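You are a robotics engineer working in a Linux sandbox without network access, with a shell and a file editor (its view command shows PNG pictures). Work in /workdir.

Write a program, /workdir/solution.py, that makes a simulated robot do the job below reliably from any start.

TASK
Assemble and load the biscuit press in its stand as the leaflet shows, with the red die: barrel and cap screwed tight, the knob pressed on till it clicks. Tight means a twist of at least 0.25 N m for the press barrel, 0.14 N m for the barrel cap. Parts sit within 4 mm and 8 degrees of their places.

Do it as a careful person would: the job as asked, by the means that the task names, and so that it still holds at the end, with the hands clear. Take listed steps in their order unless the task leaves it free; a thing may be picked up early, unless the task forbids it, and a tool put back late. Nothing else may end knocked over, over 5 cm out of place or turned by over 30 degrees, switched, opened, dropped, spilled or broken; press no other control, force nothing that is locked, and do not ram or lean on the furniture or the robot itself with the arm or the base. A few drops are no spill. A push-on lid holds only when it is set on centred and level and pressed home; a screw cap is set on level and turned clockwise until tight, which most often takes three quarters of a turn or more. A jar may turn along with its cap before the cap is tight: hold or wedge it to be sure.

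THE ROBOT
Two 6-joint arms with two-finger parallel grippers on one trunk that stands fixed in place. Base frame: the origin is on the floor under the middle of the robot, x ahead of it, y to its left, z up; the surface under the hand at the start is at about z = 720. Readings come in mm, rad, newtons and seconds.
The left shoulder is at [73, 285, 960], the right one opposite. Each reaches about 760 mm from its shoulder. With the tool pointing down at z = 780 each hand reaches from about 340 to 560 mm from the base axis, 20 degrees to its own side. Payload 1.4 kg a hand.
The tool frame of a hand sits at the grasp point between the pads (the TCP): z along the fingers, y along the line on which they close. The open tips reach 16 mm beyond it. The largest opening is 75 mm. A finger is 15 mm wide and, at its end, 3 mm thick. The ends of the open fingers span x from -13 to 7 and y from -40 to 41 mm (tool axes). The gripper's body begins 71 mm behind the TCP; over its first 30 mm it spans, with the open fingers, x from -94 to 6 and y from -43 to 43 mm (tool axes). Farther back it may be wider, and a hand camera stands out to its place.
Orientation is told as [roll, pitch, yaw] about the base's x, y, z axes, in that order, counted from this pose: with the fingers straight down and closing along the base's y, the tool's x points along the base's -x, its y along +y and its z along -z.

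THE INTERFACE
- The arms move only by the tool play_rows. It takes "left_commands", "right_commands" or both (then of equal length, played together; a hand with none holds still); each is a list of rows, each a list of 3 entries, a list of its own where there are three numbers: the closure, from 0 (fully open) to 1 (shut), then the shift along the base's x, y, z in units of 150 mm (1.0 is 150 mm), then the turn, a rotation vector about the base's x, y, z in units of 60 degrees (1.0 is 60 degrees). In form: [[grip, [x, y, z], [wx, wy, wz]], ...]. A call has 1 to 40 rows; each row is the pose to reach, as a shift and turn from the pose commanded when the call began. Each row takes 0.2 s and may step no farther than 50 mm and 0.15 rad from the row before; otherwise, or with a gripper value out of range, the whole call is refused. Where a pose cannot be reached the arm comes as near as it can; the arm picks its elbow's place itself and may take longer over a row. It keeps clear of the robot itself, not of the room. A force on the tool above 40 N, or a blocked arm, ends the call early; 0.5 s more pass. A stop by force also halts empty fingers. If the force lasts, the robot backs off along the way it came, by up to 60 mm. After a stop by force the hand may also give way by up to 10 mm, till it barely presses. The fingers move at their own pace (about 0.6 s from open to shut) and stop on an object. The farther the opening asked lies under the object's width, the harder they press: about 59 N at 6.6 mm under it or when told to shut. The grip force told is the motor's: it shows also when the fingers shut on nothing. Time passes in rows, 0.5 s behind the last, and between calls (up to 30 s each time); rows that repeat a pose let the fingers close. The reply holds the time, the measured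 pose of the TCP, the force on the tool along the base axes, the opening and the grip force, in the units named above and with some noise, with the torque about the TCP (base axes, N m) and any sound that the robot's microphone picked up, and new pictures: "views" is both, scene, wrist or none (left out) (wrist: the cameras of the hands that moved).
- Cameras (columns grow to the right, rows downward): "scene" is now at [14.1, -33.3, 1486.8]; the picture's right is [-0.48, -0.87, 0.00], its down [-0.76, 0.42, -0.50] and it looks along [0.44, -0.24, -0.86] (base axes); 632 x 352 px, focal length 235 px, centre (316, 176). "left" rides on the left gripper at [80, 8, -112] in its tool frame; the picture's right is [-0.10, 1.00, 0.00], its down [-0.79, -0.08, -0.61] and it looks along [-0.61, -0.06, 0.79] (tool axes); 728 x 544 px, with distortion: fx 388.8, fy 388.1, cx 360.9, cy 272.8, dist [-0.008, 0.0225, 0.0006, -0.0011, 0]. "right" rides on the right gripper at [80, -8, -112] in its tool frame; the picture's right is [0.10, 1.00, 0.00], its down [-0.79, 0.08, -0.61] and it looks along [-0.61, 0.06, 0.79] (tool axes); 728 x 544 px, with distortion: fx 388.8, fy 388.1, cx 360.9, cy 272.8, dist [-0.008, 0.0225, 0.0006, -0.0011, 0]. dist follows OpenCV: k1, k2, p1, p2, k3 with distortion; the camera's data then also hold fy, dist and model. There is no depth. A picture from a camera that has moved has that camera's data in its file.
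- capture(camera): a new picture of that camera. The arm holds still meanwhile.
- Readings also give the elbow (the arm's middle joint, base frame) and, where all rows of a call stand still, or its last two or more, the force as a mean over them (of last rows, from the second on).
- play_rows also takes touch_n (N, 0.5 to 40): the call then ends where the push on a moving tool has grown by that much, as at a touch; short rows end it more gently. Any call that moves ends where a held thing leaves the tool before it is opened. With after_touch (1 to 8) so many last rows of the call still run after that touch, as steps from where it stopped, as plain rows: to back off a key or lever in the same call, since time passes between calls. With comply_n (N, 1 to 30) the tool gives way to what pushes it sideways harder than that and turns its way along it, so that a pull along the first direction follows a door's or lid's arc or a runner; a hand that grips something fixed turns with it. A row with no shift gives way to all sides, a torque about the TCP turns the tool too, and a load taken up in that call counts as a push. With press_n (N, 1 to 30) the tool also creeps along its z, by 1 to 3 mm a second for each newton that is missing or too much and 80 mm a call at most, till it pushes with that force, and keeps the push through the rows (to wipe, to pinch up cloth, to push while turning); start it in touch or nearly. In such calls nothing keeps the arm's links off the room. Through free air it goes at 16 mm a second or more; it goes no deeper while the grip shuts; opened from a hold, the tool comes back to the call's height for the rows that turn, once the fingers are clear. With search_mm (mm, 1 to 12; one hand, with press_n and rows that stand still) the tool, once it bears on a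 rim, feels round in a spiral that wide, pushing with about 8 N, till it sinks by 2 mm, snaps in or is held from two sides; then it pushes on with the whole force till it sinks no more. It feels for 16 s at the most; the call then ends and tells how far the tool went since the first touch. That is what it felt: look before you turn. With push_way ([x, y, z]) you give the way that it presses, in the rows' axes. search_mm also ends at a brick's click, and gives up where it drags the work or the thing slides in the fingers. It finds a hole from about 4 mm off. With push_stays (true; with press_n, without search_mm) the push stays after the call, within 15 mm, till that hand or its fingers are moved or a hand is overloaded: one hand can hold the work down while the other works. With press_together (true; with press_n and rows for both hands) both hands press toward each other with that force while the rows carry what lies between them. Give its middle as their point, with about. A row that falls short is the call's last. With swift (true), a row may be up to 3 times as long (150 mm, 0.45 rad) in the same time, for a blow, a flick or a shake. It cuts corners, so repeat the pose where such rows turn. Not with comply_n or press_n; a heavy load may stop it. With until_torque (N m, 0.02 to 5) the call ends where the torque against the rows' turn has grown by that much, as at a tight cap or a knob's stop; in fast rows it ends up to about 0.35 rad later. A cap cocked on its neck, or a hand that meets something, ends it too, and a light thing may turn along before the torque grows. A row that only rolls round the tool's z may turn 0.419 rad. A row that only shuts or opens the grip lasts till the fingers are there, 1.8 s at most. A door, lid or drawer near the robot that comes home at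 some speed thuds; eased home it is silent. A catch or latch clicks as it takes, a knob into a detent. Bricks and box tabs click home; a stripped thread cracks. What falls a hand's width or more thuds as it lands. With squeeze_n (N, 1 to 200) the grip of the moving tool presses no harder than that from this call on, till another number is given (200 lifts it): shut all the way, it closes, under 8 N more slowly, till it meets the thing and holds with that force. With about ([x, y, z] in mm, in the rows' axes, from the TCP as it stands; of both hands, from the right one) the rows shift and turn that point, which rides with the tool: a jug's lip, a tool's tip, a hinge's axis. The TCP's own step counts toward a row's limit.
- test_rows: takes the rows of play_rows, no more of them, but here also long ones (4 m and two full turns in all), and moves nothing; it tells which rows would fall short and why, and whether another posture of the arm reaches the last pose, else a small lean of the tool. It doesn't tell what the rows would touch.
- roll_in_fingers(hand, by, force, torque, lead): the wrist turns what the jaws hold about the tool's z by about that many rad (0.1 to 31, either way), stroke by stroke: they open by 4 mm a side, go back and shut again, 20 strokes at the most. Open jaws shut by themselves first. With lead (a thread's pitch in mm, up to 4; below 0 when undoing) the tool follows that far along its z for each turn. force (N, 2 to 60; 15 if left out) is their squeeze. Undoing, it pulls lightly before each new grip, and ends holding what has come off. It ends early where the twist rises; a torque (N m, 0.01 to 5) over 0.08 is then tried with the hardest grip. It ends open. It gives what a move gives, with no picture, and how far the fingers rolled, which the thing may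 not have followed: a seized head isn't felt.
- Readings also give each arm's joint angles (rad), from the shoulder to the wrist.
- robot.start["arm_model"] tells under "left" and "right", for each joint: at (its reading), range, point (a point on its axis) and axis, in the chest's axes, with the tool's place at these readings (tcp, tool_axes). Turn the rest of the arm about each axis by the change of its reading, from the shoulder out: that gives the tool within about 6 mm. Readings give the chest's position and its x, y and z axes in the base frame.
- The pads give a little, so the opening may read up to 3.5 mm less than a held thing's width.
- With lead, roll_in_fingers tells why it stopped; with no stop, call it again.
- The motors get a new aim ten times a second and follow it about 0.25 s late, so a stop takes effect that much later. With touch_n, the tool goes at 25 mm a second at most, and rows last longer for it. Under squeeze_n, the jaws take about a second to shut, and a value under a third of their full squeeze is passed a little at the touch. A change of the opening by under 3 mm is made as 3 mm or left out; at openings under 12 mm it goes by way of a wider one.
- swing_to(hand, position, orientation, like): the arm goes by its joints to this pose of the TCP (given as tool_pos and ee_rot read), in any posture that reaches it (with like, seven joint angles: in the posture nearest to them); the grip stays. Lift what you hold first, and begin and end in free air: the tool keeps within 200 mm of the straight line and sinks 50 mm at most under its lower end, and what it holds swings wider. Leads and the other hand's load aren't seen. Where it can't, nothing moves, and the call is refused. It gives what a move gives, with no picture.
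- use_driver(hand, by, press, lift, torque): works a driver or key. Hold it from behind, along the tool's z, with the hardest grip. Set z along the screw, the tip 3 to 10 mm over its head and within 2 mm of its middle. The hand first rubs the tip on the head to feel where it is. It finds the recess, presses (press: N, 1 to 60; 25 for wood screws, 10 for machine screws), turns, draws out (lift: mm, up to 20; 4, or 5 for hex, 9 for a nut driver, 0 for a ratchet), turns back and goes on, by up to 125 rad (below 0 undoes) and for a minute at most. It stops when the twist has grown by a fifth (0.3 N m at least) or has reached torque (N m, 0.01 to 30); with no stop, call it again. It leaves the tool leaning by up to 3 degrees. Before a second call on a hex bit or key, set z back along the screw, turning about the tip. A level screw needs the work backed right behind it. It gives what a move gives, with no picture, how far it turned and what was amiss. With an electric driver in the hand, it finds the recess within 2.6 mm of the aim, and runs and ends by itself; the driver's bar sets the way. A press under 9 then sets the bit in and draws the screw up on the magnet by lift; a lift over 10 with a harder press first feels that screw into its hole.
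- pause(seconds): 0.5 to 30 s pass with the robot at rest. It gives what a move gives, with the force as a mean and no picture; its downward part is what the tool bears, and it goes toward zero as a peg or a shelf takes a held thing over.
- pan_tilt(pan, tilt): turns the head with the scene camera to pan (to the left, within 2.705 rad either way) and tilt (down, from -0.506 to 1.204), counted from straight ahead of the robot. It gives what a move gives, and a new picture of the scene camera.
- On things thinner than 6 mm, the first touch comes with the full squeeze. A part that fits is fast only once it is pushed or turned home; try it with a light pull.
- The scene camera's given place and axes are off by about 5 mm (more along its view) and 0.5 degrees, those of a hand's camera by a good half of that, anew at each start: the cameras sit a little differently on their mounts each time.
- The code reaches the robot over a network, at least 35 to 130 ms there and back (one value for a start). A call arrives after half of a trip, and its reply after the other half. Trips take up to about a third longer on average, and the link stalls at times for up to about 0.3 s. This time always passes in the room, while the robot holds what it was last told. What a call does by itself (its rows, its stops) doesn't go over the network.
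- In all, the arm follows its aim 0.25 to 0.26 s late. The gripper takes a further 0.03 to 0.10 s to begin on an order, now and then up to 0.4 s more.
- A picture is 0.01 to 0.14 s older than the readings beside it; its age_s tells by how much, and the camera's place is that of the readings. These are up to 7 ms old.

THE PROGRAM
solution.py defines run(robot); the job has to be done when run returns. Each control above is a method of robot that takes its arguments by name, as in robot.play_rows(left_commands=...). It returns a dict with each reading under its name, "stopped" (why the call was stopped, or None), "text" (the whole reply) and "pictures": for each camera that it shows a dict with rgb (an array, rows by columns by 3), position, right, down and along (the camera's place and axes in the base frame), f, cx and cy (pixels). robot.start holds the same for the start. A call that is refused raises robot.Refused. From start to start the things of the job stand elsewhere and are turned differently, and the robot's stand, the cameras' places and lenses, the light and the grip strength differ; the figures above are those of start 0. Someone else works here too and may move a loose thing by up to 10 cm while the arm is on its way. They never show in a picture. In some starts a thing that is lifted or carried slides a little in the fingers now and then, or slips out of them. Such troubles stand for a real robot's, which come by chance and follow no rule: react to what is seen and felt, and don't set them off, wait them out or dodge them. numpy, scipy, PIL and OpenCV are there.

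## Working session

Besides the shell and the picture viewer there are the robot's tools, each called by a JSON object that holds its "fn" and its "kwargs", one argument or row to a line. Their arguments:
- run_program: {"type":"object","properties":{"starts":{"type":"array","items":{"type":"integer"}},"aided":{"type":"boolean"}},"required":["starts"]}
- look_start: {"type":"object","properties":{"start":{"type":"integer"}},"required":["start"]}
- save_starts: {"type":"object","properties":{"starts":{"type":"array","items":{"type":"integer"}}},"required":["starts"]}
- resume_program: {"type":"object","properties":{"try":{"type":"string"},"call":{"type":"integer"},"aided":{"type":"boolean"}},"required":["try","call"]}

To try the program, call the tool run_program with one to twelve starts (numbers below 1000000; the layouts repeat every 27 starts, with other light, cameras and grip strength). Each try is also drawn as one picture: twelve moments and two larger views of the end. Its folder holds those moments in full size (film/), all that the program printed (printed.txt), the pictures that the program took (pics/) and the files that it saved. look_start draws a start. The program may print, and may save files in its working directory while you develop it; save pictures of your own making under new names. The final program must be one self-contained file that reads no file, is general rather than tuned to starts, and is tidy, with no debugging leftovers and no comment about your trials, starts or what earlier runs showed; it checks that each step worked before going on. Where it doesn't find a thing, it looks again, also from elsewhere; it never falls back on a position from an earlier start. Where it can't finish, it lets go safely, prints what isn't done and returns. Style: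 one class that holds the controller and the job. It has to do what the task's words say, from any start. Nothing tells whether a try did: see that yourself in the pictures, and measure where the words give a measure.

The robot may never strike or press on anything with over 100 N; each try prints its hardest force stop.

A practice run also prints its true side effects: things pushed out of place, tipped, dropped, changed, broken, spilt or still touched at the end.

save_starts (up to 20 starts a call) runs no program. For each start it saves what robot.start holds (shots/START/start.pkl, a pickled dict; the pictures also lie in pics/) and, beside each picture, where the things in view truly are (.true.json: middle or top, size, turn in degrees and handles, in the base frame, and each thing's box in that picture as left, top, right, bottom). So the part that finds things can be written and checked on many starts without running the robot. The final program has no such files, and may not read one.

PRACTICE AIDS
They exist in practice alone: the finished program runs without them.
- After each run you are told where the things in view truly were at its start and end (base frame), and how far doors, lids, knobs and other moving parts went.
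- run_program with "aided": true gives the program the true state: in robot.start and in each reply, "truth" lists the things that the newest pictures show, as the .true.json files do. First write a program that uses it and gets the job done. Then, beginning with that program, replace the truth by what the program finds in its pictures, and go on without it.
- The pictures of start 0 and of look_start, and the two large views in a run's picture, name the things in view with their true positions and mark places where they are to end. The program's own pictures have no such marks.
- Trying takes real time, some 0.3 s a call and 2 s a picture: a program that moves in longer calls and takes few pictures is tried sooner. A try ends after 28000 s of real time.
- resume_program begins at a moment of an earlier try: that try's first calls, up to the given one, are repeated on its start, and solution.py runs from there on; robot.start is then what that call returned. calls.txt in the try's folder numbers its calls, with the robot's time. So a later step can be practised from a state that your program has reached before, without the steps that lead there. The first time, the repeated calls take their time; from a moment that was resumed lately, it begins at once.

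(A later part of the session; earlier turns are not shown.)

View /workdir/runs/049_start117/film.png

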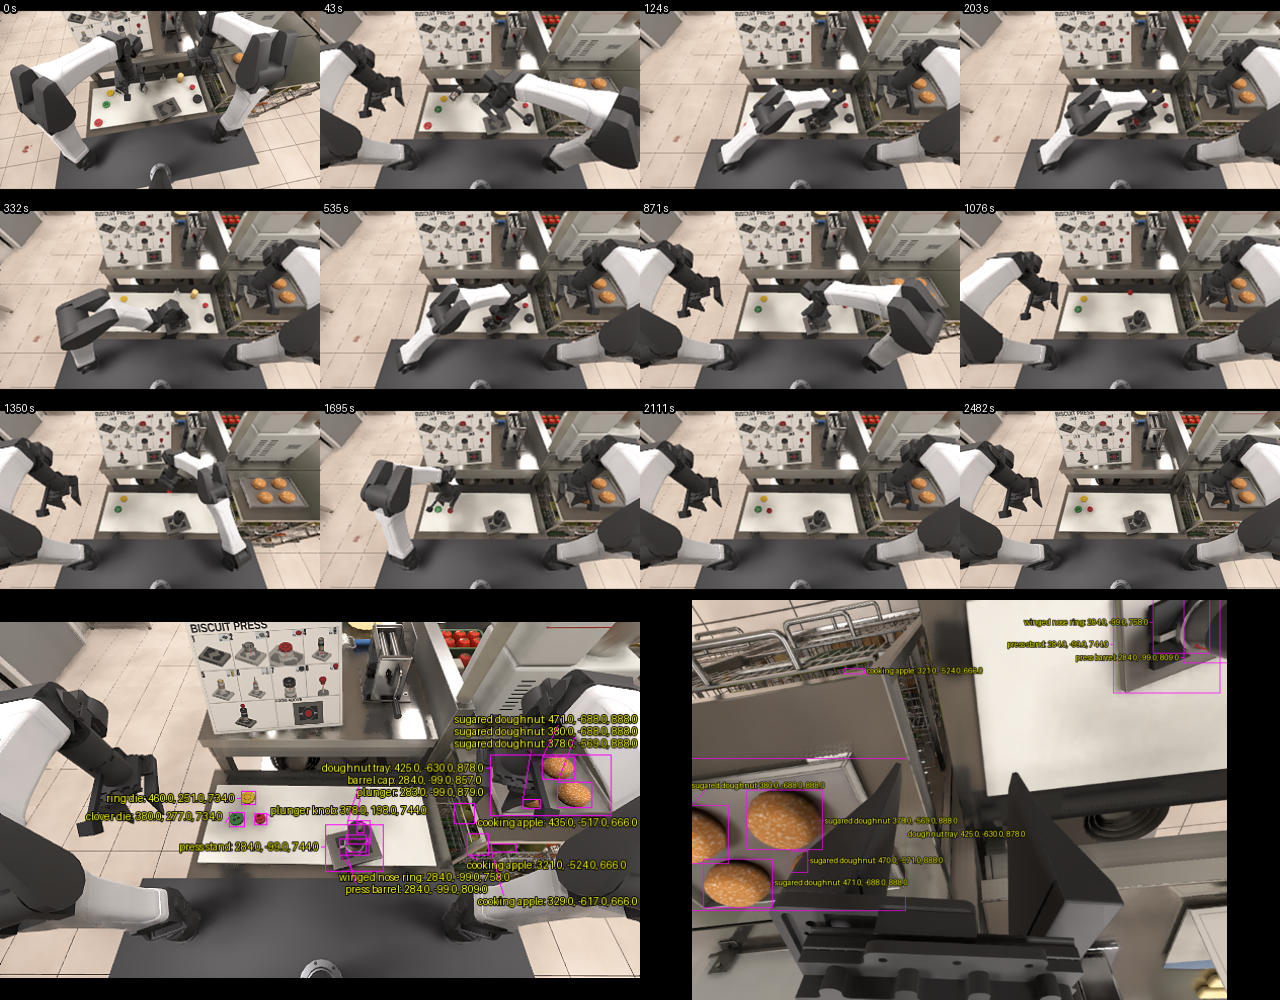

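```bash
cd /workdir; cat dev/src/8_job.py
```

```text
    # ------------------------------------------------------------ handling

    def confirm(self, view, name, doubt):
        """Whether the newest picture shows a thing where it is believed to be, or within this further doubt."""
        if name in view.seen and not shows(view, name):
            self.loosen(name, doubt)
            if not self.measure(view, name) or not shows(view, name):
                self.loosen(name, -doubt)
        return shows(view, name)

    def inspect(self, hand, name):
        """Take a picture and measure how a part lies in the fingers."""
        self.loosen(name, grip_doubt(self.frames[name], 1.0, 2.0))
        view = self.look(hand)
        self.confirm(view, name, grip_doubt(self.frames[name], 5, 12))
        return view

    def pick(self, name, plan):
        """Take a part as planned; False if it turns out to be elsewhere or is missed."""
        hand, part = plan.hand, JOB[name]
        grasp = inv(self.world(name)) @ plan.frame @ plan.grasp
        self.park(other_hand(hand))
        self.opening[hand] = open_width(name)
        planned = self.world(name) @ grasp
        self.travel(hand, planned @ slide(Z, -BACK_OFF))
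        for back in (22, 0):
            view = self.look(hand)
            if not shows(view, name):
                self.tried.append(planned)
                self.disbelieve(name)
                return False
            goal = self.world(name) @ grasp
            if self.mistaken(view, name) or pose_gap(planned, goal) > 14:
                self.lift(hand, HOVER)
                return False
            self.tried += [goal] * (back > 0)
            self.glide(hand, goal @ slide(Z, -back), 12, touch_n=15)
        self.look(hand)
        goal = self.world(name) @ grasp
        self.settle(hand, goal, PAD, 1.2, 3)
        if not self.clasp(hand, name, part.squeeze):
            self.let_go(hand, name)
            return False
        self.take(hand, name, inv(self.world(hand)) @ goal @ inv(plan.grasp))
        return True

    def clasp(self, hand, name, squeeze):
        """Shut the fingers; tells whether they have met something as wide as the part."""
        self.grip(hand, 0, squeeze_n=squeeze)
        width = self.note(self.robot.pause(seconds=0.5))[hand + "_gripper_width"]
        return JOB[name].width - 8 < width < JOB[name].width + 6

    def take(self, hand, name, frame):
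        """Note a part as gripped at this pose in the tool, and lift it clear; the pads may have squared it."""
        height = HOVER if self.parents[name] == "board" else JOB[name].entries[0] + 10 - self.height(name)
        axis = frame[:3, 2] * (1, 0, 1) / norm(frame[::2, 2])
        square = pose(PAD) @ pose(turn=np.cross(frame[:3, 2], axis)) @ pose(-PAD) @ frame
        square[1, 3] = 0
        askew = twist(inv(square) @ frame)
        self.origin, self.setbacks = self.world(hand) @ frame, 0
        self.believe(name, square, grip_doubt(square, 1.2, 2.0) + np.outer(askew, askew), hand)
        self.lift(hand, height)
        self.inspect(hand, name)

    def release(self, hand, name):
        """Stop pushing and open the fingers."""
        self.droop[hand] = np.zeros(6)
        self.glide(hand, self.world(hand))
        self.grip(hand, open_width(name))

    def let_go(self, hand, name, parent="board"):
        """Leave a part where it is and draw the hand away."""
        if self.held(hand):
            self.attach(name, parent, spread(1.5, 1.5))
        self.release(hand, name)
        self.lift(hand, BACK_OFF)

    def choose_spot(self, hand, name, wanted):
        """Where to put a held part down: at one of the wanted poses, else at a free one, else where it lay.

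        The part leans a little if the hand has no room otherwise.
        """
        turns = spin(Z, np.arange(-4, 5) * 3 * DEG if name == "ring" else np.arange(72) * 5 * DEG)
        choices = filter(None, (wanted, self.rest_poses(name), [self.origin]))
        for spots, tilt in product(choices, np.array([0, 8, -8, 16, -16]) * DEG):
            flat = np.vstack([spot @ turns for spot in spots])
            leaning = flat @ spin(self.frames[name][1, :3], tilt)
            lowest = carry(np.array([flat, leaning]), MODELS[name].skin)[..., 2].min(-1)
            options = slide(Z, lowest[0] - lowest[1]) @ leaning
            tools = options @ inv(self.frames[name])
            cost = sum(self.strain(hand, slide(Z, height) @ tools, open_width(name), 16, [name]) for height in (4, 25))
            if np.isfinite(cost.min()):
                return options[cost.argmin()]
        raise RuntimeError(f"there is no room to put the {name} down")

    def set_down(self, hand, name, wanted=()):
        """Put a held part down; it stays in the hand if something is in the way."""
        spot = self.choose_spot(hand, name, wanted)
        self.travel(hand, slide(Z, 20) @ spot @ inv(self.frames[name]))
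        self.inspect(hand, name)
        self.settle(hand, slide(Z, 5) @ spot @ inv(self.frames[name]), self.frames[name][:3, 3], 1.5, 3)
        self.glide(hand, slide(Z, -3) @ spot @ inv(self.frames[name]), 3)
        centre, place = carry(np.array([self.world(name), spot]), MODELS[name].centre[None])[:, 0]
        if centre[2] > place[2] + 5.5:
            self.blocked.append(place)
            self.lift(hand, BACK_OFF)
            raise InterruptedError(f"the {name} did not come to rest")
        self.let_go(hand, name)
        self.loosen(name, self.resting_doubt(name, self.frames[name], 2, 3))
        self.look(hand)

    def fetch(self, name):
        """Take a part, and put it down again if the plan says so; one that seems out of reach is sought anew."""
        plan = self.plan(name)
        if np.isfinite(plan.cost):
            if self.pick(name, plan) and plan.spots:
                self.set_down(plan.hand, name, plan.spots)
        elif self.doubted(name, self.frames[name]):
            raise RuntimeError(f"the {name} is out of reach")
        else:
            self.disbelieve(name)

    # ------------------------------------------------------------ fitting

    def height(self, name):
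        """Height of a part's foot over the foot of its base."""
        return self.world(name)[2, 3] - self.world(JOB[name].base)[2, 3]

    def off_centre(self, name):
        """The level way from the axis of a part's base to the part's foot."""
        return (self.world(name) - self.seat(name, 0))[:3, 3] * (1, 1, 0)

    def aligned(self, name, height, turn):
        """The tool pose that holds a part upright over its base."""
        return self.seat(name, height) @ spin(Z, turn) @ inv(self.frames[name])

    def in_place(self, name):
        """Whether a part lies centred, level and deep enough in the press."""
        if self.parents[name] != "stand" or name == "knob" and not self.clicked:
            return False
        height = self.height(name)
        centre = carry(inv(self.seat(name, height)) @ self.world(name), MODELS[name].centre[None])[0]
        return name == "dough" or (norm(centre[:2]) < 3.5 and lean(self.world(name)) < 6 * DEG
                                   and height < JOB[name].rest + 3)

    def expect_stand(self, view):
        """A picture must show the press. If little of it fits, the arm is doubted too; if nothing does, it is lost."""
        press = [name for name in view.seen if "stand" in (name, self.parents.get(name))]
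        self.confirm(view, "stand", spread((3, 3, 0), (0, 0, 3)))
        if 2 * sum(shows(view, name) for name in press) < len(press):
            for j in range(6):
                self.loosen((view.camera[0], j), 0.3 * LINK_DOUBT[j])
            self.loosen("stand", spread((3, 3, 0), (0, 0, 1)))
            for name in sorted(press, key=lambda name: shows(view, name)):
                self.measure(view, name)
            if not any(shows(view, name) for name in press):
                self.lost.add("stand")
                raise InterruptedError("the stand has moved")

    def enter(self, hand, name, turn, entry):
        """Centre a part just over an opening and let it in, lifting it again while it meets the rim."""
        depth, trim = min(5, entry - self.release_height(name) + 1), np.zeros(3)
        for count, offset in enumerate(PECKS):
            if name == "die" and self.release_height(name) > DIE_DEPTH:
                break
            self.settle(hand, pose(offset) @ self.aligned(name, entry + 4, turn), self.frames[name][:3, 3], 0.6)
            goal = pose(offset + trim) @ self.aligned(name, entry - depth, turn)
            self.glide(hand, goal, 2)
            if name in ("plunger", "knob"):
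                self.bear(hand, goal, 3.0)
            trim -= 0.6 * (self.off_centre(name) - offset)
            if count % 2 and JOB[name].base in ("stand", "ring"):       # higher up, it would tip the press
                self.rub(hand, name, goal, entry - 0.45 * depth)
            # The die cannot be held deep enough for its height alone to tell that it is in.
            if self.height(name) < entry - 0.45 * depth and (name != "die" or norm(self.off_centre(name)) < DIE_PLAY):
                return True
            self.glide(hand, self.aligned(name, entry + 4, turn), 3)
            self.inspect(hand, name)
        return False

    def rub(self, hand, name, goal, height):
        """Take a part that rests on a rim round a tool pose, turning it to and fro, till it sinks below a height."""
        turns = np.outer(np.sin(np.arange(24) * np.pi / 3), Z) * DEG
        circle = np.pad(np.c_[rings((1, 0), count=24), turns], ((1, 1), (0, 0)))
        for radius in RUBS:
            if self.height(name) >= height:
                self.steer(hand, goal @ self.frames[name] @ nudge(radius * circle) @ inv(self.frames[name]))

    def release_height(self, name):
        """How deep a held part is lowered; one that is left to drop goes as deep as the fingertips allow."""
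        part = JOB[name]
        if name not in DROPPED:
            return part.release
        tips = np.insert(TIP_CORNERS + PAD[::2], 1, 0, 1)
        return part.release + part.tip - carry(inv(self.frames[name]), tips)[:, 2].min()

    def insert(self, hand, name):
        """Put a held part into the press; False if it has to be put down and taken anew."""
        part = JOB[name]
        turns = np.array([0, np.pi]) if name == "ring" else GRASP_TURNS
        holds = spin(Z, turns) @ inv(self.frames[name])
        brace, cost = min(((brace, self.seat_costs(hand, name, holds, brace)) for brace in self.braces(hand, name)),
                          key=lambda pair: pair[1].min())
        if not np.isfinite(cost.min()) or self.setbacks > 1:
            return False
        if brace:
            self.brace(other_hand(hand), brace)
            if not self.clasp(self.bracing, "plunger", 60):
                return False
        turn = turns[cost.argmin()]
        self.travel(hand, self.aligned(name, part.entries[0] + HOVER, turn))
        above = self.inspect(hand, name)
        self.expect_stand(above)
        self.settle(hand, self.aligned(name, part.entries[0] + 7, turn), self.frames[name][:3, 3], 1.0, 2)
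        fitted = ((shows(self.inspect(hand, name), name) or shows(above, name))
                  and all(self.enter(hand, name, turn, entry) for entry in part.entries)
                  and self.send_home(hand, name, self.aligned(name, self.release_height(name), turn)))
        if not fitted:
            self.glide(hand, self.aligned(name, part.entries[0] + HOVER, turn))
            return False
        self.let_go(hand, name, "stand")
        self.check_seat(hand, name, part.rest, turn)
        return True

    def send_home(self, hand, name, goal):
        """Lower a part that has entered to where it is let go; False if the knob does not click."""
        if name == "knob":
            return self.click_on(hand)
        if name == "plunger":
            self.shove(hand, goal)
        else:
            self.glide(hand, goal, 3)
        if name == "ring":
            self.rub(hand, name, goal, JOB[name].rest + 4)
        return True

    def shove(self, hand, goal):
        """Move the tool up or down to a pose against the plunger's friction."""
        way = np.sign((self.world(hand) - goal)[2, 3])
        self.glide(hand, goal, 3)
        for force in np.arange(1.5, 11, 1.5):
            if way * (self.world(hand) - goal)[2, 3] > 1.3:
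                self.bear(hand, goal, way * force)

    def click_on(self, hand):
        """Press the knob ever harder until it clicks, then lower the plunger with it; False if it does not."""
        self.sounds.clear()
        with suppress(InterruptedError):
            for force in np.arange(4, 38, 2.5):
                if self.sounds or not self.bear(hand, None, force):
                    break
        self.clicked = any(word in str(self.sounds) for word in ("click", "snap"))
        self.bear(hand)
        if self.clicked:
            self.believe("knob", self.frames["plunger"] @ slide(Z, JOB["knob"].seat), spread(0.5, 0.5), "stand")
            self.unbrace()
            self.slide_plunger(hand)
        else:
            self.tried += [self.world(hand), self.world(self.bracing)]
        return self.clicked

    def brace(self, hand, brace):
        """Lay the fingers on the cap from the side."""
        self.park(other_hand(hand))
        self.opening[hand] = brace.opening
        self.travel(hand, slide(Z, 10) @ self.collar() @ brace.hold @ slide(Z, -BACK_OFF))
        self.bracing = hand
        for back in (35, 0):
            self.loosen("plunger", spread(0.3, 0.3))
            self.expect_stand(self.look(hand))
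            goal = slide(Z, 8) @ self.collar() @ brace.hold @ slide(Z, -back)
            self.glide(hand, goal, 10)
            self.settle(hand, goal, BRACE_PAD, 1.5, 2)
        self.look(hand)
        self.settle(hand, slide(Z, 4) @ self.collar() @ brace.hold, BRACE_PAD, 0.7)
        self.bear(hand, self.collar() @ brace.hold, brace.force)

    def unbrace(self):
        """Take away the hand that lies on the cap, if one does."""
        hand, self.bracing = self.bracing, None
        if hand:
            self.release(hand, "knob")
            self.glide(hand, slide(Z, 8) @ self.world(hand) @ slide(Z, -BACK_OFF))
            self.park(hand)

    def plunger_offset(self):
        """How far the plunger has to rise: clear of the dough for the knob, and back once that is on."""
        self.clicked &= self.parents["knob"] == "stand"
        if self.clicked:
            self.believe("plunger", self.frames["knob"] @ slide(Z, -JOB["knob"].seat), spread(0.3, 0.3), "stand")
        return (JOB["plunger"].seat if self.clicked else RAISED) - self.height("plunger")

    def slide_plunger(self, hand):
        """Move the gripped plunger by its offset."""
        start = self.world(hand)
        self.shove(hand, slide(Z, self.plunger_offset()) @ start)
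        self.frames["plunger"] = slide(Z, (self.world(hand) - start)[2, 3]) @ self.frames["plunger"]

    def shift_plunger(self):
        """Take the plunger by its rod, or by the knob, and slide it to where it has to be."""
        name = "knob" if self.clicked else "plunger"
        hand, hold, brace = self.plan_shift(name)
        if brace:
            self.brace(other_hand(hand), brace)
        self.hover(hand, name, hold)
        self.expect_stand(self.look(hand))
        if self.reach_down(hand, name, hold, 40):
            self.slide_plunger(hand)
        self.let_go(hand, name)
        self.unbrace()
        self.check_seat(hand, name, JOB[name].seat if self.clicked else self.height(name))

    def check_seat(self, hand, name, height, turn=0.0):
        """Look for a part that has been let go in the press; it counts as lost unless it shows there."""
        self.loosen("stand", spread((0.5, 0.5, 0), (0, 0, 0.5)))
        for roll in (None, 0.6, -0.6):
            expected = inv(self.world("stand")) @ self.seat(name, height) @ spin(Z, turn)
            self.believe(name, expected, spread((0.6, 0.6, 5 if name == "plunger" else 1.5), (0.5, 0.5, 1)), "stand")
            view = self.look(hand) if roll is None else self.look_at(hand, self.world(name)[:3, 3], 260, roll)
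            if view and (self.loaded(view) if name == "dough" else self.confirm(view, name, spread((1.5, 1.5, 6), 6))):
                return True
        self.lost.add(name)
        return False

    def loaded(self, view):
        """Whether the mouth of the barrel shows the colour of the dough."""
        mouth = carry(self.relative(view.camera, "barrel")[0], rings((6, 100), (13, 100)))
        return sample(view.tints["yellow"] * view.free, project(view, mouth)[None]).mean() > 100

    def hover(self, hand, name, hold):
        """Bring an open hand over a part in the press."""
        self.park(other_hand(hand))
        self.opening[hand] = open_width(name)
        self.travel(hand, self.seat(name, self.height(name) + HOVER) @ hold)

    def reach_down(self, hand, name, hold, squeeze):
        """Grip a part that is in the press."""
        goal = self.seat(name, self.height(name)) @ hold
        self.glide(hand, goal, 6)
        self.settle(hand, goal, PAD, 0.8, 3)
        return self.clasp(hand, name, squeeze)

    def screw(self, name):
        """Turn a part down its thread, stroke by stroke; True once it is tight at the bottom."""
        part, (hand, stroke) = JOB[name], self.plan_stroke(name)
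        # The motors measure a twist well only while the wrist is not bent sideways.
        straight = stroke[abs(self.aim(hand, self.seat(name, part.seat) @ stroke[:-3])[:, 4]).argmin()]
        self.hover(hand, name, stroke[0])
        snug = False
        for _ in range(int(8 * 2 * np.pi / STROKE_STEP / len(stroke))):
            self.expect_stand(self.look(hand))
            axis, hold = self.seat(name, self.height(name)), straight if snug else stroke[0]
            if not self.reach_down(hand, name, hold, 60 if snug else 9):
                break
            stopped = self.tighten(hand, name) if snug else self.wind(hand, axis, stroke)
            turned = bearing(inv(axis) @ self.world(hand) @ inv(hold))
            self.frames[name] = self.frames[name] @ slide(Z, -PITCH * turned / (2 * np.pi))
            self.loosen(name, spread((0.1, 0.1, 0.5), 0.1))
            self.loosen("stand", spread((0.5, 0.5, 0), (0, 0, 1)))
            self.release(hand, name)
            if snug and stopped:
                self.lift(hand, BACK_OFF)
                self.check_seat(hand, name, self.height(name))
                return self.in_place(name) and self.height(name) < (part.rest + part.seat) / 2
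            snug = not snug and (stopped or self.height(name) < part.seat + 0.5)
            back = bearing(inv(axis) @ self.world(hand) @ inv(stroke[0])) - snug * bearing(straight @ inv(stroke[0]))
            turns = spin(Z, np.linspace(-back, 0, 12))
            self.follow(hand, self.aim(hand, axis @ turns @ (straight if snug else stroke[0])), 0.8)
        self.let_go(hand, name)
        return False

    def wind(self, hand, axis, stroke):
        """Take a lightly gripped part through one stroke; True if it resists on the way."""
        angles = np.arange(2 * len(stroke) - 1) * STROKE_STEP / 2
        sink = np.minimum(3, angles / DEG) + PITCH * angles / (2 * np.pi)
        tools = axis @ slide(Z, -sink) @ spin(Z, -angles) @ stroke[0]
        return bool(self.steer(hand, tools, until_torque=0.2)["stopped"])

    def tighten(self, hand, name):
        """Twist a part ever harder while pressing the stand down; True once it stands a surely tight twist."""
        start, wanted = self.world(hand), TIGHT[name] + TWIST_MARGIN
        torque, turned, twists = wanted, 0.0, [0.0]
        for _ in range(14):
            if not self.bear(hand, None, 12.0, torque):
                self.bear(hand, None, 4.0, torque)
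            twists.append(self.reply[hand + "_moment"][2])
            before, turned = turned, bearing(self.world(hand) @ inv(start))
            if turned - before < 0.6 * DEG and np.mean(twists[-2:]) > wanted:
                self.twists[name] = np.mean(twists[-2:])
                return True
            if turned > 15 * DEG:
                break
            torque = min(torque + np.clip(wanted + 0.08 - twists[-1], 0, 0.15), 2.5 * wanted)
        return False

    def push_stand(self, shift):
        """Push the stand at its base by about this shift; the board slides along."""
        hand, way, tool = self.plan_push(shift / norm(shift))
        grasp = inv(self.world("stand")) @ tool
        self.park(other_hand(hand))
        self.opening[hand] = 0
        self.travel(hand, slide(Z, BACK_OFF) @ tool)
        self.expect_stand(self.look(hand))
        tool = self.world("stand") @ grasp
        self.glide(hand, tool, 8, touch_n=15)
        self.settle(hand, tool, TIP, 1.5, 2)
        self.lost.add("stand")
        pushed = max(self.plough(hand, tool, way, RUN_UP + min(shift @ way, LONGEST_PUSH)) - RUN_UP - 4, 0)
        self.glide(hand, slide(way, pushed - RUN_UP) @ tool, 6)
        self.lift(hand, BACK_OFF)
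        self.lost.discard("stand")
        self.frames["board"] = slide(way, pushed) @ self.frames["board"]
        self.loosen("board", spread((6, 6, 0), (0, 0, 2.5)))
        self.loosen("stand", spread((2, 2, 0), (0, 0, 2)))
        self.opening[hand] = 75
        for roll in (0.6, -0.6):
            if view := self.look_at(hand, self.world("stand")[:3, 3], 330, roll):
                self.expect_stand(view)

    def bring_stand_near(self):
        """Push the stand toward the farther shoulder unless both hands reach it; True if they do."""
        place = self.world("stand")[:3, 3]
        gap = max(((shoulder(hand) - place) * (1, 1, 0) for hand in SIDE), key=norm)
        if norm(gap) < BRACE_REACH:
            return True
        self.home = self.home or Record(stand=place, board=self.world("board"))
        self.push_stand(gap * (1 - (BRACE_REACH - 35) / norm(gap)))
        return False

    def put_stand_back(self):
        """Push the stand toward where it stood, aiming half a jump short; True once it is there."""
        self.refresh("stand")
        gap = (self.home.stand - self.world("stand")[:3, 3]) * (1, 1, 0)
        if norm(gap) < JUMP:
            return True
        self.push_stand(gap * (1 - JUMP / 2 / norm(gap)))
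        return False

    # ------------------------------------------------------------ the job

    def recover(self, trouble):
        """After a stop: free the hands, and count what has left the fingers as lost."""
        print(f"Recovering from a stop: {trouble}.")
        self.note(self.robot.pause(seconds=1.5))
        self.unbrace()
        for hand in list(self.adrift):
            load = self.held(hand)
            if load and ("left the tool" in trouble or self.reply[hand + "_gripper_width"] < JOB[load].width - 8):
                self.attach(load, "board", spread(1, 1))
                self.lost.add(load)
            if not self.held(hand):
                self.grip(hand, max(self.opening[hand], min(75, self.reply[hand + "_gripper_width"] + 25)))
            self.lift(hand, BACK_OFF)

    def secure(self, name):
        """Stand a part up that any jolt could set rolling off the board; True once it is safe."""
        self.refresh("stand", name)
        if self.parents[name] in SIDE:
            self.set_down(self.parents[name], name)
        elif precarious(name, self.frames[name]):
            self.fetch(name)
        else:
            return True
        return False

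    def advance(self, name):
        """Take the next step that brings a part to its place; True once it is there and fast."""
        self.refresh("stand", JOB[name].base, name)
        hand = self.parents[name]
        if name == "knob" and hand == "board" and not self.bring_stand_near():
            return False
        if hand in SIDE:
            fitted = self.insert(hand, name)
            self.unbrace()
            if not fitted:
                self.set_down(hand, name)
                self.lost |= {"plunger"} if name == "knob" else set()
        elif name == "knob" and abs(self.plunger_offset()) > 3:
            self.shift_plunger()
        elif self.in_place(name):
            return name not in TIGHT or self.screw(name)
        else:
            self.fetch(name)
        return False

    def persist(self, step, *args):
        """Repeat a step until it reports success, recovering from stops on the way."""
        trouble = None
        for _ in range(ATTEMPTS):
            try:
                if trouble:
                    self.recover(trouble)
                trouble = None
                if step(*args):
                    return
            except InterruptedError as stop:
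                trouble = str(stop)
        raise RuntimeError(trouble or "it failed at every attempt")

    def withdraw(self):
        """Put down what the hands still hold, let go of the press and take the hands away."""
        self.unbrace()
        for hand in SIDE:
            if load := self.held(hand):
                self.set_down(hand, load)
            elif self.opening[hand] == 0:
                self.grip(hand, 75)
                self.lift(hand, BACK_OFF)
            self.park(hand)
        return True

    def run(self):
        """Do the job; whatever goes wrong, end with the hands clear and say what is left."""
        to_do = list(JOB)
        try:
            self.persist(self.survey)
            self.persist(self.secure, "barrel")
            while to_do:
                self.persist(self.advance, to_do[0])
                to_do.pop(0)
            if self.home:
                self.persist(self.put_stand_back)
            twists = ", ".join(f"the {name} stood {torque:.2f} N m" for name, torque in self.twists.items())
            print(f"The press is assembled and loaded: {twists}, and the knob clicked.")
        except Exception as trouble:
            undone = f"fitting the {', '.join(to_do)}" if to_do else "putting the stand back"
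            print(f"Not done: {undone} ({trouble}).")
        try:
            self.persist(self.withdraw)
        except Exception as trouble:
            print(f"The hands could not be taken clear ({trouble}).")
```

```bash
cd /workdir; cat dev/src/7_planning.py; cat dev/src/6_motion.py
```

```text
    # ------------------------------------------------------------ planning

    def seat(self, name, height):
        """An upright pose on the axis of a part's base, once that is in the stand, at this height over its foot."""
        frame, base = self.world("stand"), JOB[name].base
        foot = self.world(base) if self.due(name) else self.seat(base, JOB[base].seat)
        frame[:3, 3] = carry(foot, height * Z[None])[0]
        return frame

    def collar(self):
        """An upright pose where the plunger's rod leaves the cap."""
        return self.seat("knob", self.height("cap") + 2 * MODELS["cap"].centre[2] - self.height("plunger"))

    def due(self, name):
        """Whether the base of a part is in the stand."""
        return "stand" in (JOB[name].base, self.parents.get(JOB[name].base))

    def pick_costs(self, hand, name, frame, holds, ignore=()):
        """Cost of each of these grasps of a part at this pose, and of its approach."""
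        tools, opening = frame @ holds, open_width(name)
        steep = lean(tools @ FINGERS_DOWN) < 80 * DEG
        cost = np.full(steep.shape, np.inf)
        cost[steep] = self.strain(hand, tools[steep], opening, 16, ignore)
        fine = np.isfinite(cost)
        cost[fine] += 0.5 * self.strain(hand, tools[fine] @ slide(Z, -BACK_OFF), opening, 16, ignore)
        overhang = norm((carry(tools, PAD[None]) - carry(frame, MODELS[name].centre[None]))[..., 0, :2], axis=-1)
        return cost + 1.5 * lean(tools @ FINGERS_DOWN) + 3 * abs(tools[..., 2, 1]) + overhang / JOB[name].squeeze

    def seat_costs(self, hand, name, holds, brace=None):
        """Cost of fitting a part with these tool poses in its frame, while the other hand is parked or braces."""
        part, cost, beside, width = JOB[name], 0.0, None, open_width(name)
        if brace:
            cost, width = brace.cost, part.width + 2 if name == "knob" else width
            beside = self.aim(other_hand(hand), self.collar() @ brace.hold), min(brace.opening, JOB["plunger"].width)
        for height in (part.release + 8, part.entries[0] + HOVER):
            cost = cost + self.strain(hand, self.seat(name, height) @ holds, width, 16, [name], beside) / 2
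        # Edge-on, a camera cannot tell where along its view an opening lies, nor face-on how the die leans.
        eyes = (holds @ self.frames[hand, "camera"])[..., :3, 3]
        steepness = eyes[..., 2] / norm(eyes, axis=-1)
        cost = cost + 4 * ramp(steepness, 0.45, 0) + 5 * ramp(steepness, 0.86, 0.95) * (name == "die")
        heading = np.arctan2(*(self.seat(name, 0)[:3, 3] - shoulder(hand))[1::-1])
        return cost + 0.3 * ((self.seat(name, 0) @ holds)[..., :3, 0] @ spin(Z, heading)[:3, 0] + 1)

    def top_costs(self, hand, name, brace):
        """Cost of each grasp from above of a part that is in the press."""
        return self.seat_costs(hand, name, grasps(name)[:len(TOP_TILTS)], brace) + 1.5 * abs(TOP_TILTS - 0.15)[:, None]

    def finish_costs(self, hand, name):
        """For each grasp: the least cost of fitting the part when it is held so."""
        cost = np.full(grasps(name).shape[:2], np.inf)
        cost[:len(TOP_TILTS)] = np.min([self.top_costs(hand, name, brace) for brace in self.braces(hand, name)], 0)
        if name == "ring":
            return np.minimum(cost, np.roll(cost, len(GRASP_TURNS) // 2, 1))
        return np.broadcast_to(cost.min(1, keepdims=True), cost.shape)

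    def free_spots(self, name):
        """Places of the board, in its frame, where a part can be put down between the others."""
        spots = grid(np.arange(-300, 301, 30.0), np.arange(-90, 91, 30.0), [10])
        points = carry(self.world("board"), spots)
        gaps = np.min([distance(MODELS[other], carry(inv(self.world(other)), points))
                       for other in self.things() if other not in (name, "board")]
                      + [norm(points - place, axis=1) - 50 for place in self.blocked], 0)
        order = np.argsort(norm(points[:, :2] - (370, 0.5 * self.world("stand")[1, 3]), axis=1) - 2 * gaps.clip(0, 80))
        spots, chosen = spots[order][gaps[order] > MODELS[name].size * 0.6 + 22] * (1, 1, 0), []
        while len(spots) and len(chosen) < 14:
            chosen.append(spots[0])
            spots = spots[norm(spots - spots[0], axis=1) > 50]
        return chosen

    def rest_poses(self, name):
        """World poses at which a part can be put down: upright, then on its side if it is not upright now."""
        shape, spots = MODELS[name], self.free_spots(name)
        yaws = (0, 60, 120) if name == "ring" else (0,)
        poses = [pose(spot, Z * yaw * DEG) for spot, yaw in product(spots, yaws)]
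        for spot, yaw in product(spots[:5], range(0, 360, 45)) if self.world(name)[2, 2] < 0.5 else ():
            turn = spin(Z, yaw * DEG) @ spin(Y, -shape.side * DEG) @ pose(-shape.centre)
            poses.append(pose(spot - carry(turn, shape.skin)[:, 2].min() * Z) @ turn)
        return [self.world("board") @ frame for frame in poses if not precarious(name, frame)]

    def routes(self, name, finish):
        """Ways to go on with a part in hand, as (places to put it down, costs per hand and grasp)."""
        ways = [([], finish)]
        if self.due(name):
            yield ways[0]
        for spot in self.rest_poses(name):
            there = {hand: self.pick_costs(hand, name, spot, grasps(name), [name]) for hand in SIDE}
            upright = spot[2, 2] > 0.9
            sequels = ways[:1] if upright else ways
            onward = min((there[hand] + costs[hand]).min() for hand in SIDE for _, costs in sequels)
            if upright and name != "ring":
                there = {hand: cost.min(1, keepdims=True) for hand, cost in there.items()}
            way = [spot], {hand: cost + onward + RELAY_COST * (1 if upright else 1.6) for hand, cost in there.items()}
            ways += [way] * int(upright)
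            yield way

    def usual_plans(self, name, frames):
        """Plans with the usual grasps of a part at one of these poses, until no better one can follow."""
        finish = {hand: self.finish_costs(hand, name) for hand in SIDE}
        picks = [(hand, frame, self.pick_costs(hand, name, frame, grasps(name))) for hand in SIDE for frame in frames]
        floor = min(cost.min() for *_, cost in picks) + min(cost.min() for cost in finish.values()) + RELAY_COST
        for spots, onward in self.routes(name, finish):
            plans = [cheapest(hand, frame, grasps(name), cost + onward[hand], spots) for hand, frame, cost in picks]
            yield from plans
            if min(plan.cost for plan in plans) <= floor:
                return

    def makeshift_plans(self, name, frames):
        """Plans that fetch a part nearer with a grasp that is a little off the usual ones."""
        usual, spots = grasps(name).reshape(-1, 4, 4), self.rest_poses(name)
        for hand, frame, _ in product(SIDE, frames, range(30)):
            offsets = CHANCE.uniform(-1, 1, (5000, 6))
            holds = CHANCE.choice(usual, len(offsets)) @ pose(PAD) @ nudge(offsets * LEEWAY) @ pose(-PAD)
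            cost = self.pick_costs(hand, name, frame, holds) + (offsets**2).sum(1) + 2 * RELAY_COST
            yield cheapest(hand, frame, holds, cost, spots)

    def plan(self, name):
        """Choose the hand and the grasp, and where to put the part down if no grasp serves at once."""
        frames = [self.world(name)] + [self.world(name) @ pose(2 * MODELS[name].centre, np.pi * X)] * (name in DROPPED)
        if name != "ring":
            frames = [frame @ spin(Z, np.arctan2(frame[2, 1], frame[2, 0])) for frame in frames]
        for self.slack in (0.0, 4.0):
            best = min(self.usual_plans(name, frames), key=lambda plan: plan.cost, default=Record(cost=np.inf))
            if np.isfinite(best.cost):
                break
        if best.cost > AWKWARD:
            best = min(best, *self.makeshift_plans(name, frames), key=lambda plan: plan.cost)
        return best

    def plan_stroke(self, name):
        """The hand, and its poses in the frame of a screwed part, for the best clockwise stroke."""
        holds = spin(Z, -STROKE_STEP * np.arange(72)) @ grasps(name)[:len(TOP_TILTS), :1]
        options = []
        for hand in SIDE:
            cost = sum(self.strain(hand, self.seat(name, height) @ holds, open_width(name), 16, [name]) / 2
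                       for height in (JOB[name].seat, JOB[name].rest + 10))
            gain = 4.5 - cost - 2.5 * abs(TOP_TILTS - 0.15)[:, None]
            totals = np.cumsum([np.roll(gain, -i, 1) for i in range(40)], 0)
            count, row, first = np.unravel_index(totals.argmax(), totals.shape)
            options.append((totals.max(), hand, np.roll(holds[row], -first, 0)[:count + 1]))
        _, hand, stroke = max(options, key=lambda option: option[0])
        if len(stroke) < 4:
            raise RuntimeError(f"there is no room to turn the {name}")
        return hand, stroke

    def plan_shift(self, name):
        """The hand and the grasp that slide the plunger by this part, and the other hand's brace."""
        options = [(self.top_costs(hand, name, brace), hand, brace)
                   for hand in SIDE for brace in self.braces(hand, name)]
        cost, hand, brace = min(options, key=lambda option: option[0].min())
        if not np.isfinite(cost.min()):
            raise RuntimeError("the plunger is out of reach")
        return hand, grasps(name)[np.unravel_index(cost.argmin(), cost.shape)], brace

    def plan_push(self, wanted):
        """The hand, the way and the pose just before the stand's base that push it about in the wanted direction."""
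        headings, tilts, rolls = grid(GRASP_TURNS, np.array([10, 15, 20, 30]) * DEG, GRASP_TURNS).T
        leaning = spin(Z, headings) @ spin(Y, -tilts) @ spin(Z, rolls) @ FINGERS_DOWN @ pose(-TIP)
        stand, options = self.world("stand"), []
        for axis, hand in product(stand[:3, :2].T, SIDE):
            way = axis * np.sign(axis @ wanted) + wanted
            way /= norm(way)
            edge = 1 / (abs(way @ stand[:3, :2]) / STAND_HALF).max()
            tools = pose(stand[:3, 3] + 8 * Z - (edge + RUN_UP) * way) @ leaning[leaning[:, :3, 2] @ way > 0.1]
            stages = (slide(Z, BACK_OFF), []), (pose(), ["stand"]), (slide(way, LONGEST_PUSH), ["stand", *JOB])
            cost = sum(self.strain(hand, shift @ tools, 0, 16, ignore) for shift, ignore in stages)
            cost += 3 * abs(tools[:, 2, 0]) - 2 * tools[:, :3, 2] @ way - 20 * way @ wanted
            options.append((cost.min(), hand, way, tools[cost.argmin()]))
        cost, *plan = min(options, key=lambda option: option[0])
        if not np.isfinite(cost):
            raise RuntimeError("the stand cannot be moved")
        return plan

    def braces(self, hand, name):
        """The other hand's best ways to lie on the cap from the side, for the steps that need it.

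        Its shut fingertips hold the press down while the plunger is raised; for the knob it pinches the rod.
        """
        if name not in ("plunger", "knob") or self.parents.get("cap") != "stand" or self.clicked:
            return [None]
        short, opening, force = (0, open_width("plunger"), 1.5) if name == "knob" else (22, 0, 6.0)
        tilted, other = spin(Y, -BRACE_TILTS) @ FINGERS_DOWN @ pose(-BRACE_PAD), other_hand(hand)
        drops = -carry(tilted, np.insert(TIP_CORNERS + PAD[::2], 1, 0, 1))[..., 2].min(1)
        holds = (spin(Z, GRASP_TURNS) @ (pose(np.outer(drops, Z) - short * X) @ tilted)[:, None]).reshape(-1, 4, 4)
        tools = self.collar() @ holds
        cost = sum(self.strain(other, tools @ slide(Z, -back), opening, 16, JOB) for back in (0, BACK_OFF))
        cost += 0.4 * abs(backward(other, tools)[:, 4]) + 8 * (lean(holds) - np.pi / 2)
        # A hand that presses hard is aimed well below the knob and back toward its own shoulder.
        outward = (self.collar()[:3, 3] - shoulder(hand))[:2]
        cost += 3 * ramp(tools[:, :2, 2] @ outward / norm(outward), 0.2, 0.8)
        return [Record(cost=cost[i], hold=holds[i], opening=opening, force=force) for i in np.argsort(cost)[:8]]

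    # ------------------------------------------------------------ moving

    def clearance(self, hand, joints, width, beside, ignore=()):
        """For each posture: the least gap between the hand, its load and its forearm, and anything else.

        beside gives the posture and the opening of the other hand.
        """
        _, frames, tools = self.true_arm(hand, joints)
        _, far_frames, far_tool = self.true_arm(other_hand(hand), beside[0])
        balls, load = hand_balls(width), self.held(hand)
        if load and load not in ignore:
            skin = carry(self.frames[load], MODELS[load].skin)
            balls = np.vstack([balls, np.c_[skin, np.zeros(len(skin))]])
        points = np.concatenate([carry(tools, balls[:, :3]), forearm(frames)], 1)
        radii = np.r_[balls[:, 3], np.full(points.shape[1] - len(balls), 40)]
        gaps = eased((points[..., 2] - radii).min(1) - TABLE_TOP, FLOOR_BONUS)
        apart = norm(points[:, radii > 10, None] - forearm(far_frames), axis=-1).min(2) - radii[radii > 10]
        gaps = np.minimum(gaps, apart.min(1) - 60)
        solids = [(MODELS[name], self.world(name), FLOOR_BONUS if name == "board" else self.slack)
                  for name in self.things() if name not in ignore and self.parents[name] not in SIDE]
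        solids.append((hand_model(round(beside[1])), far_tool, 0))
        if "board" in self.frames:
            room = self.home.board if self.home else self.world("board")
            solids.append((SURROUNDINGS, room, FLOOR_BONUS + self.slack))
        for shape, frame, bonus in solids:
            near = norm(tools[:, :3, 3] - frame[:3, 3], axis=1) < shape.size + 330
            local = carry(inv(frame), points[near])
            gaps[near] = np.minimum(gaps[near], eased((distance(shape, local) - radii).min(1), bonus))
        near = points[..., 0].min(1) < 250
        read = carry(forward(hand, joints[near]), balls[:, :3])
        limb = norm(read[:, :, None] - upper_arm(joint_frames(hand, joints[near]))[:, None], axis=-1).min(2) - 32
        own = np.min([distance(TRUNK, read), distance(ARM_FOOT, read - shoulder(hand)), limb], 0)
        gaps[near] = np.minimum(gaps[near], (own - balls[:, 3]).min(1))
        return gaps

    def strain(self, hand, tools, width, wanted, ignore=(), beside=None):
        """Cost of tool poses: it grows near joint limits and obstacles, and is infinite beyond them.

        Poses near those that have been tried cost more. A loaded hand has less choice and may go closer.
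        """
        beside = beside or (backward(other_hand(hand), parking(other_hand(hand))), 75)
        flat = tools.reshape(-1, 4, 4)
        cost = np.full(len(flat), np.inf)
        near = np.flatnonzero(joint_room(backward(hand, flat)) > -0.15)
        if len(near):
            joints, strict = self.aim(hand, flat[near]), 0.3 if self.held(hand) else 1.0
            room, gaps = joint_room(joints), self.clearance(hand, joints, width, beside, ignore)
            soft = ramp(room, 0.25, 0.03) + 2 * ramp(gaps, wanted, wanted / 4) + 14 * stretch(joints)
            soft += 3 * (room < 0.03) + 3 * (gaps < wanted / 4)
            soft += sum(1.5 * ramp(pose_gap(flat[near], tool), 45, 10) for tool in self.tried)
            cost[near] = np.where((room > strict * 0.03) & (gaps > strict * wanted / 4), soft, np.inf)
        return cost.reshape(tools.shape[:-2])

    def rows(self, hand, tools):
        """Commanded poses in the form that the robot takes."""
        start, closure = self.command[hand], float(np.clip(1 - self.opening[hand] / 75, 0, 1))
        shifts, turns = (tools - start)[:, :3, 3] / 150, twist(tools @ inv(start))[:, 3:] / (60 * DEG)
        return {hand + "_commands": [[closure, shift, turn] for shift, turn in zip(shifts.tolist(), turns.tolist())]}

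    def send(self, hand, tools, **options):
        """Play commanded poses. Falling short, or a stop that is no twist, raises InterruptedError."""
        tools = in_steps(self.command[hand], tools)
        for first in range(0, len(tools), 40):
            chunk = tools[first:first + 40]
            reply = self.note(self.robot.play_rows(**self.rows(hand, chunk), **options))
            self.command[hand] = chunk[-1]
            trouble = reply["stopped"] or next((key for key in reply if "out of reach" in key), None)
            if trouble:
                self.command[hand] = self.reading(hand)
                self.adrift.add(hand)
                if "until_torque" not in options or "torque" not in trouble:
                    self.tried.append(self.world(hand))
                    self.setbacks += 1
                    raise InterruptedError(trouble)
                break
        return reply

    def follow(self, hand, route, pace=1.0):
        """Move through postures, easing in and out."""
        dense = between(route, 30)
        steps = twist(inv(forward(hand, dense[:-1])) @ forward(hand, dense[1:]))
        lengths = np.maximum(norm(steps[:, :3], axis=1) / 42, norm(steps[:, 3:], axis=1) / 0.135) / pace
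        clock = np.r_[0, np.cumsum(lengths)]
        phase = np.linspace(0, 1, int(1.5 * clock[-1]) + 3)[1:]
        times = clock[-1] * phase**2 * (3 - 2 * phase)
        self.send(hand, forward(hand, np.stack([np.interp(times, clock, column) for column in dense.T], -1)))

    def raised(self, hand, joints, lift):
        """A posture that holds the tool higher, leaning it outward as far as the reach requires."""
        tool = forward(hand, joints)
        sideways = np.cross(spin(Z, joints[0])[:3, 0], Z)
        tools = pose(tool[:3, 3] + lift * Z) @ spin(sideways, np.arange(0, 41, 5) * DEG) @ pose(-tool[:3, 3]) @ tool
        options = backward(hand, tools)
        fine = joint_room(options) > min(0.02, joint_room(joints) - 0.001)
        return options[fine.argmax()] if fine.any() else joints

    def lift(self, hand, height):
        """Raise the tool straight up."""
        if height > 0:
            start = backward(hand, self.command[hand])
            self.follow(hand, np.array([start, self.raised(hand, start, height)]), 0.4)

    def travel(self, hand, goal):
        """Go to a tool pose by the lowest route that stays clear of everything."""
        self.frames[hand, "jitter"] = pose()
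        start, end = backward(hand, self.command[hand]), self.aim(hand, goal)
        rise = forward(hand, end)[2, 3] - self.command[hand][2, 3]
        width = max(self.reply[hand + "_gripper_width"], self.opening[hand])
        beside = self.joints[other_hand(hand)], self.reply[other_hand(hand) + "_gripper_width"]
        routes = []
        for lift, even in product((0, 15, 35, 60, 100, 150, 210), (0, 1)):
            route = np.array([start, self.raised(hand, start, lift + even * max(rise, 0)),
                              self.raised(hand, end, lift + even * max(-rise, 0)), end])
            path = between(route, 6, 30, 6)
            gaps, spots = self.clearance(hand, path, width, beside), forward(hand, path)[:, :3, 3]
            allowed = [gaps[i] - 2 + 0.15 * norm(spots - spots[i], axis=1) for i in (0, -1)]
            routes.append(((np.minimum(np.minimum(*allowed), 25) - gaps).max(), route))
            if routes[-1][0] <= 0:
                break
        self.follow(hand, min(routes, key=lambda pair: pair[0])[1], 0.7 if self.held(hand) else 1.0)
        if hand in self.adrift:
            self.pin(hand)

    def pin(self, hand):
        """In free air, give the hand's pose outright, so that the commanded pose is known exactly."""
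        tool = self.command[hand]
        angles = Rotation.from_matrix((tool @ FINGERS_DOWN)[:3, :3]).as_euler("xyz")
        try:
            self.note(self.robot.swing_to(hand=hand, position=tool[:3, 3].tolist(), orientation=angles.tolist(),
                                          like=self.reply[hand + "_joint angles"]))
            self.adrift.discard(hand)
        except self.robot.Refused:
            pass

    def steer(self, hand, tools, **options):
        """Move the real tool from the first of these poses through the rest, leading each joint by its friction."""
        joints = self.aim(hand, tools)
        lead = JOINT_FRICTION * np.clip(np.diff(joints, axis=0) / (0.12 * DEG), -1, 1)
        return self.send(hand, forward(hand, joints[1:] + lead + self.droop[hand]), **options)

    def glide(self, hand, goal, step=8.0, **options):
        """Move the tool straight to a pose."""
        start = self.world(hand)
        move = twist(inv(start) @ goal)
        count = int(max(norm(move[:3]) / step, norm(move[3:]) / 0.08)) + 1
        self.steer(hand, start @ nudge(np.outer(np.arange(count + 1) / count, move)), **options)

    def settle(self, hand, goal, point, tolerance, tries=4):
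        """Bring a point of the tool to rest where the goal pose has it, shaking off the joints' friction."""
        joints = self.aim(hand, goal)
        for _ in range(tries):
            self.send(hand, forward(hand, joints + self.droop[hand] + np.outer(SHAKE_FADE, SHAKE)))
            self.play[hand] *= 0.5
            self.droop[hand] = np.clip(self.droop[hand] + 0.6 * (joints - self.joints[hand]), -1.3 * DEG, 1.3 * DEG)
            miss = (carry(self.world(hand), point[None]) - carry(goal, point[None]))[0]
            if norm(miss * (1, 1, 0.4)) < tolerance:
                return

    def bear(self, hand, goal=None, force=0.0, torque=0.0):
        """Press down (N) and twist clockwise (N m) at the pads, at a pose or wherever they are.

        The soft joints do so when their aim lies beyond them. False if the robot would not take that aim.
        """
        joints = self.joints[hand] if goal is None else self.aim(hand, goal)
        torques = jacobian(hand, joints, carry(forward(hand, joints), PAD[None])[0]) @ np.r_[-force * Z, -torque * Z]
        give = JOINT_GIVE if goal is None else JOINT_GIVE + JOINT_FLEX
        route = [backward(hand, self.command[hand]), joints + self.droop[hand] + torques * give]
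        tools = forward(hand, between(route, 4)[[1, 2, 3, 4, 4, 4]])
        feasible = force < 5 or "short" not in self.robot.test_rows(**self.rows(hand, tools))["text"]
        if feasible:
            self.send(hand, tools)
        return feasible

    def plough(self, hand, tool, way, length):
        """Drive the fingertips this far from a pose against a resistance; gives how far they got.

        Each joint is led by the sum of its lags, which keeps the soft arm on its line.
        """
        lead, done = np.zeros(6), 0.0
        for _ in range(80):
            joints = self.aim(hand, slide(way, done + 8) @ tool)
            self.send(hand, forward(hand, joints + lead)[None])
            lead += 0.6 * (joints - self.joints[hand])
            gone = carry(self.world(hand), TIP[None])[0] - carry(tool, TIP[None])[0]
            done = gone @ way
            if done > length or gone[2] > 5:
                break
        return done

    def grip(self, hand, opening, **options):
        self.opening[hand] = opening
        self.send(hand, self.command[hand][None], **options)

    def park(self, hand):
        if hand != self.bracing and norm((self.world(hand) - parking(hand))[:3, 3]) > 40:
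            self.travel(hand, parking(hand))
```

```bash
cd /workdir; head -c 1500 runs/049_start117/calls.txt; echo ...; python - <<'E'
import re
L=open('/workdir/runs/049_start117/calls.txt').read().splitlines()
print(len(L))
for l in L:
    if 'left the tool' in l or 'stopped' in l.lower() and 'None' not in l: print(l[:260])
E
ls runs/049_start117/pics | tail -300 | grep png | tr '\n' ' ' | head -c 4000; cat dev/sheet.py
```

```text
1 3.2 s play_rows
2 5.2 s play_rows
3 6.4 s pan_tilt
4 13.0 s play_rows
5 13.8 s play_rows
6 18.2 s play_rows
7 18.9 s play_rows
8 22.0 s play_rows
9 22.8 s play_rows
10 24.7 s play_rows
11 25.5 s play_rows
12 27.6 s play_rows
13 28.3 s play_rows
14 29.8 s play_rows
15 34.4 s play_rows
16 35.1 s play_rows
17 39.2 s play_rows
18 40.0 s play_rows
19 42.5 s play_rows
20 43.3 s play_rows
21 45.2 s play_rows
22 46.0 s play_rows
23 48.0 s play_rows
24 48.8 s play_rows
25 80.4 s play_rows
26 84.6 s play_rows
27 85.3 s play_rows
28 88.9 s play_rows
29 89.6 s play_rows
30 92.3 s play_rows
31 93.0 s play_rows
32 95.5 s play_rows
33 97.9 s play_rows
34 99.4 s play_rows
35 100.5 s pause
36 101.8 s play_rows
37 102.6 s play_rows
38 108.8 s play_rows
39 109.6 s play_rows
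40 112.2 s play_rows
41 112.9 s play_rows
42 115.5 s play_rows
43 117.8 s play_rows
44 119.4 s play_rows
45 120.4 s play_rows
46 121.2 s play_rows
47 123.8 s play_rows
48 126.2 s play_rows
49 128.5 s play_rows
50 130.9 s play_rows
51 132.5 s play_rows
52 138.0 s play_rows
53 143.6 s play_rows
54 149.2 s play_rows
55 150.6 s play_rows
56 156.2 s play_rows
57 161.8 s play_rows
58 162.6 s play_rows
59 163.6 s play_rows
60 165.6 s play_rows
61 166.3 s play_rows
62 171.0 s play_rows
63 171.8 s play_rows
64 174.2 s play_rows
65 174.9 s play_rows
66 176.6 s play_rows
67 177.3 s play_rows
68 179.8 s play_rows
69 182.2 s play_rows
70 183.3 s pause
71 184.6 s play_rows
72 185.4 s play_rows
73 191.1 s play_rows
74 191.9 s play_rows
7...
993
476_right.png 478_right.png 480_right.png 485_right.png 488_left.png 492_left.png 495_left.png 510_right.png 512_right.png 515_left.png 517_left.png 520_left.png 523_right.png 525_right.png 527_right.png 529_right.png 531_right.png 533_right.png 541_right.png 544_right.png 550_right.png 552_right.png 554_right.png 556_right.png 561_right.png 565_right.png 571_right.png 574_left.png 576_left.png 578_left.png 585_left.png 588_left.png 594_left.png 597_right.png 599_right.png 601_right.png 606_right.png 608_right.png 614_right.png 617_right.png 620_right.png 622_right.png 625_left.png 627_left.png 629_left.png 632_right.png 634_right.png 636_right.png 639_left.png 641_left.png 643_left.png 646_right.png 648_right.png 650_right.png 654_left.png 656_left.png 658_left.png 665_left.png 667_left.png 675_left.png 682_left.png 689_left.png 698_left.png 706_left.png 708_left.png 710_left.png 712_left.png 714_left.png 716_left.png 724_left.png 731_left.png 733_left.png 735_left.png 737_left.png 739_left.png 746_left.png 748_left.png 754_left.png 757_left.png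 759_left.png 761_left.png 766_left.png 768_left.png 774_left.png 776_left.png 778_left.png 780_left.png 785_left.png 787_left.png 793_left.png 796_left.png 798_left.png 800_left.png 805_left.png 807_left.png 813_left.png 815_left.png 817_left.png 819_left.png 824_left.png 827_left.png 833_left.png 836_left.png 838_left.png 840_left.png 845_left.png 848_left.png 854_left.png 856_left.png 858_left.png 860_left.png 865_left.png 867_left.png 873_left.png 876_left.png 878_left.png 880_left.png 885_left.png 888_left.png 894_left.png 897_right.png 899_right.png 901_right.png 906_right.png 908_right.png 914_right.png 918_left.png 920_left.png 922_left.png 927_left.png 930_left.png 939_left.png 947_left.png 949_left.png 951_left.png 953_left.png 955_left.png 957_left.png 963_left.png 966_left.png 972_left.png 974_left.png 976_left.png 978_left.png 983_left.png 985_left.png 991_left.png 993_left.png 995_left.png 997_left.png import sys,pickle,numpy as np,cv2
from PIL import Image
def sheet(ims,cols,out,scale=1.0,labels=None):
    h=max(i.shape[0] for i in ims);w=max(i.shape[1] for i in ims)
    rows=(len(ims)+cols-1)//cols
    S=np.zeros((rows*h,cols*w,3),np.uint8)
    for k,i in enumerate(ims):
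        i=i.copy()
        if labels: cv2.putText(i,str(labels[k]),(5,22),0,0.7,(0,255,255),2)
        S[k//cols*h:k//cols*h+i.shape[0],k%cols*w:k%cols*w+i.shape[1]]=i
    if scale!=1: S=cv2.resize(S,None,fx=scale,fy=scale,interpolation=cv2.INTER_AREA if scale<1 else cv2.INTER_CUBIC)
    Image.fromarray(S).save(out)
if __name__=='__main__':
    ims=[];lab=[]
    for s in sys.argv[2:]:
        st=pickle.load(open(f'/workdir/shots/{s}/start.pkl','rb'))
        for c in sys.argv[1].split(','):
            ims.append(st['pictures'][c]['rgb']);lab.append(s+c)
    sheet(ims,2,'/tmp/s.png',1,lab)
```

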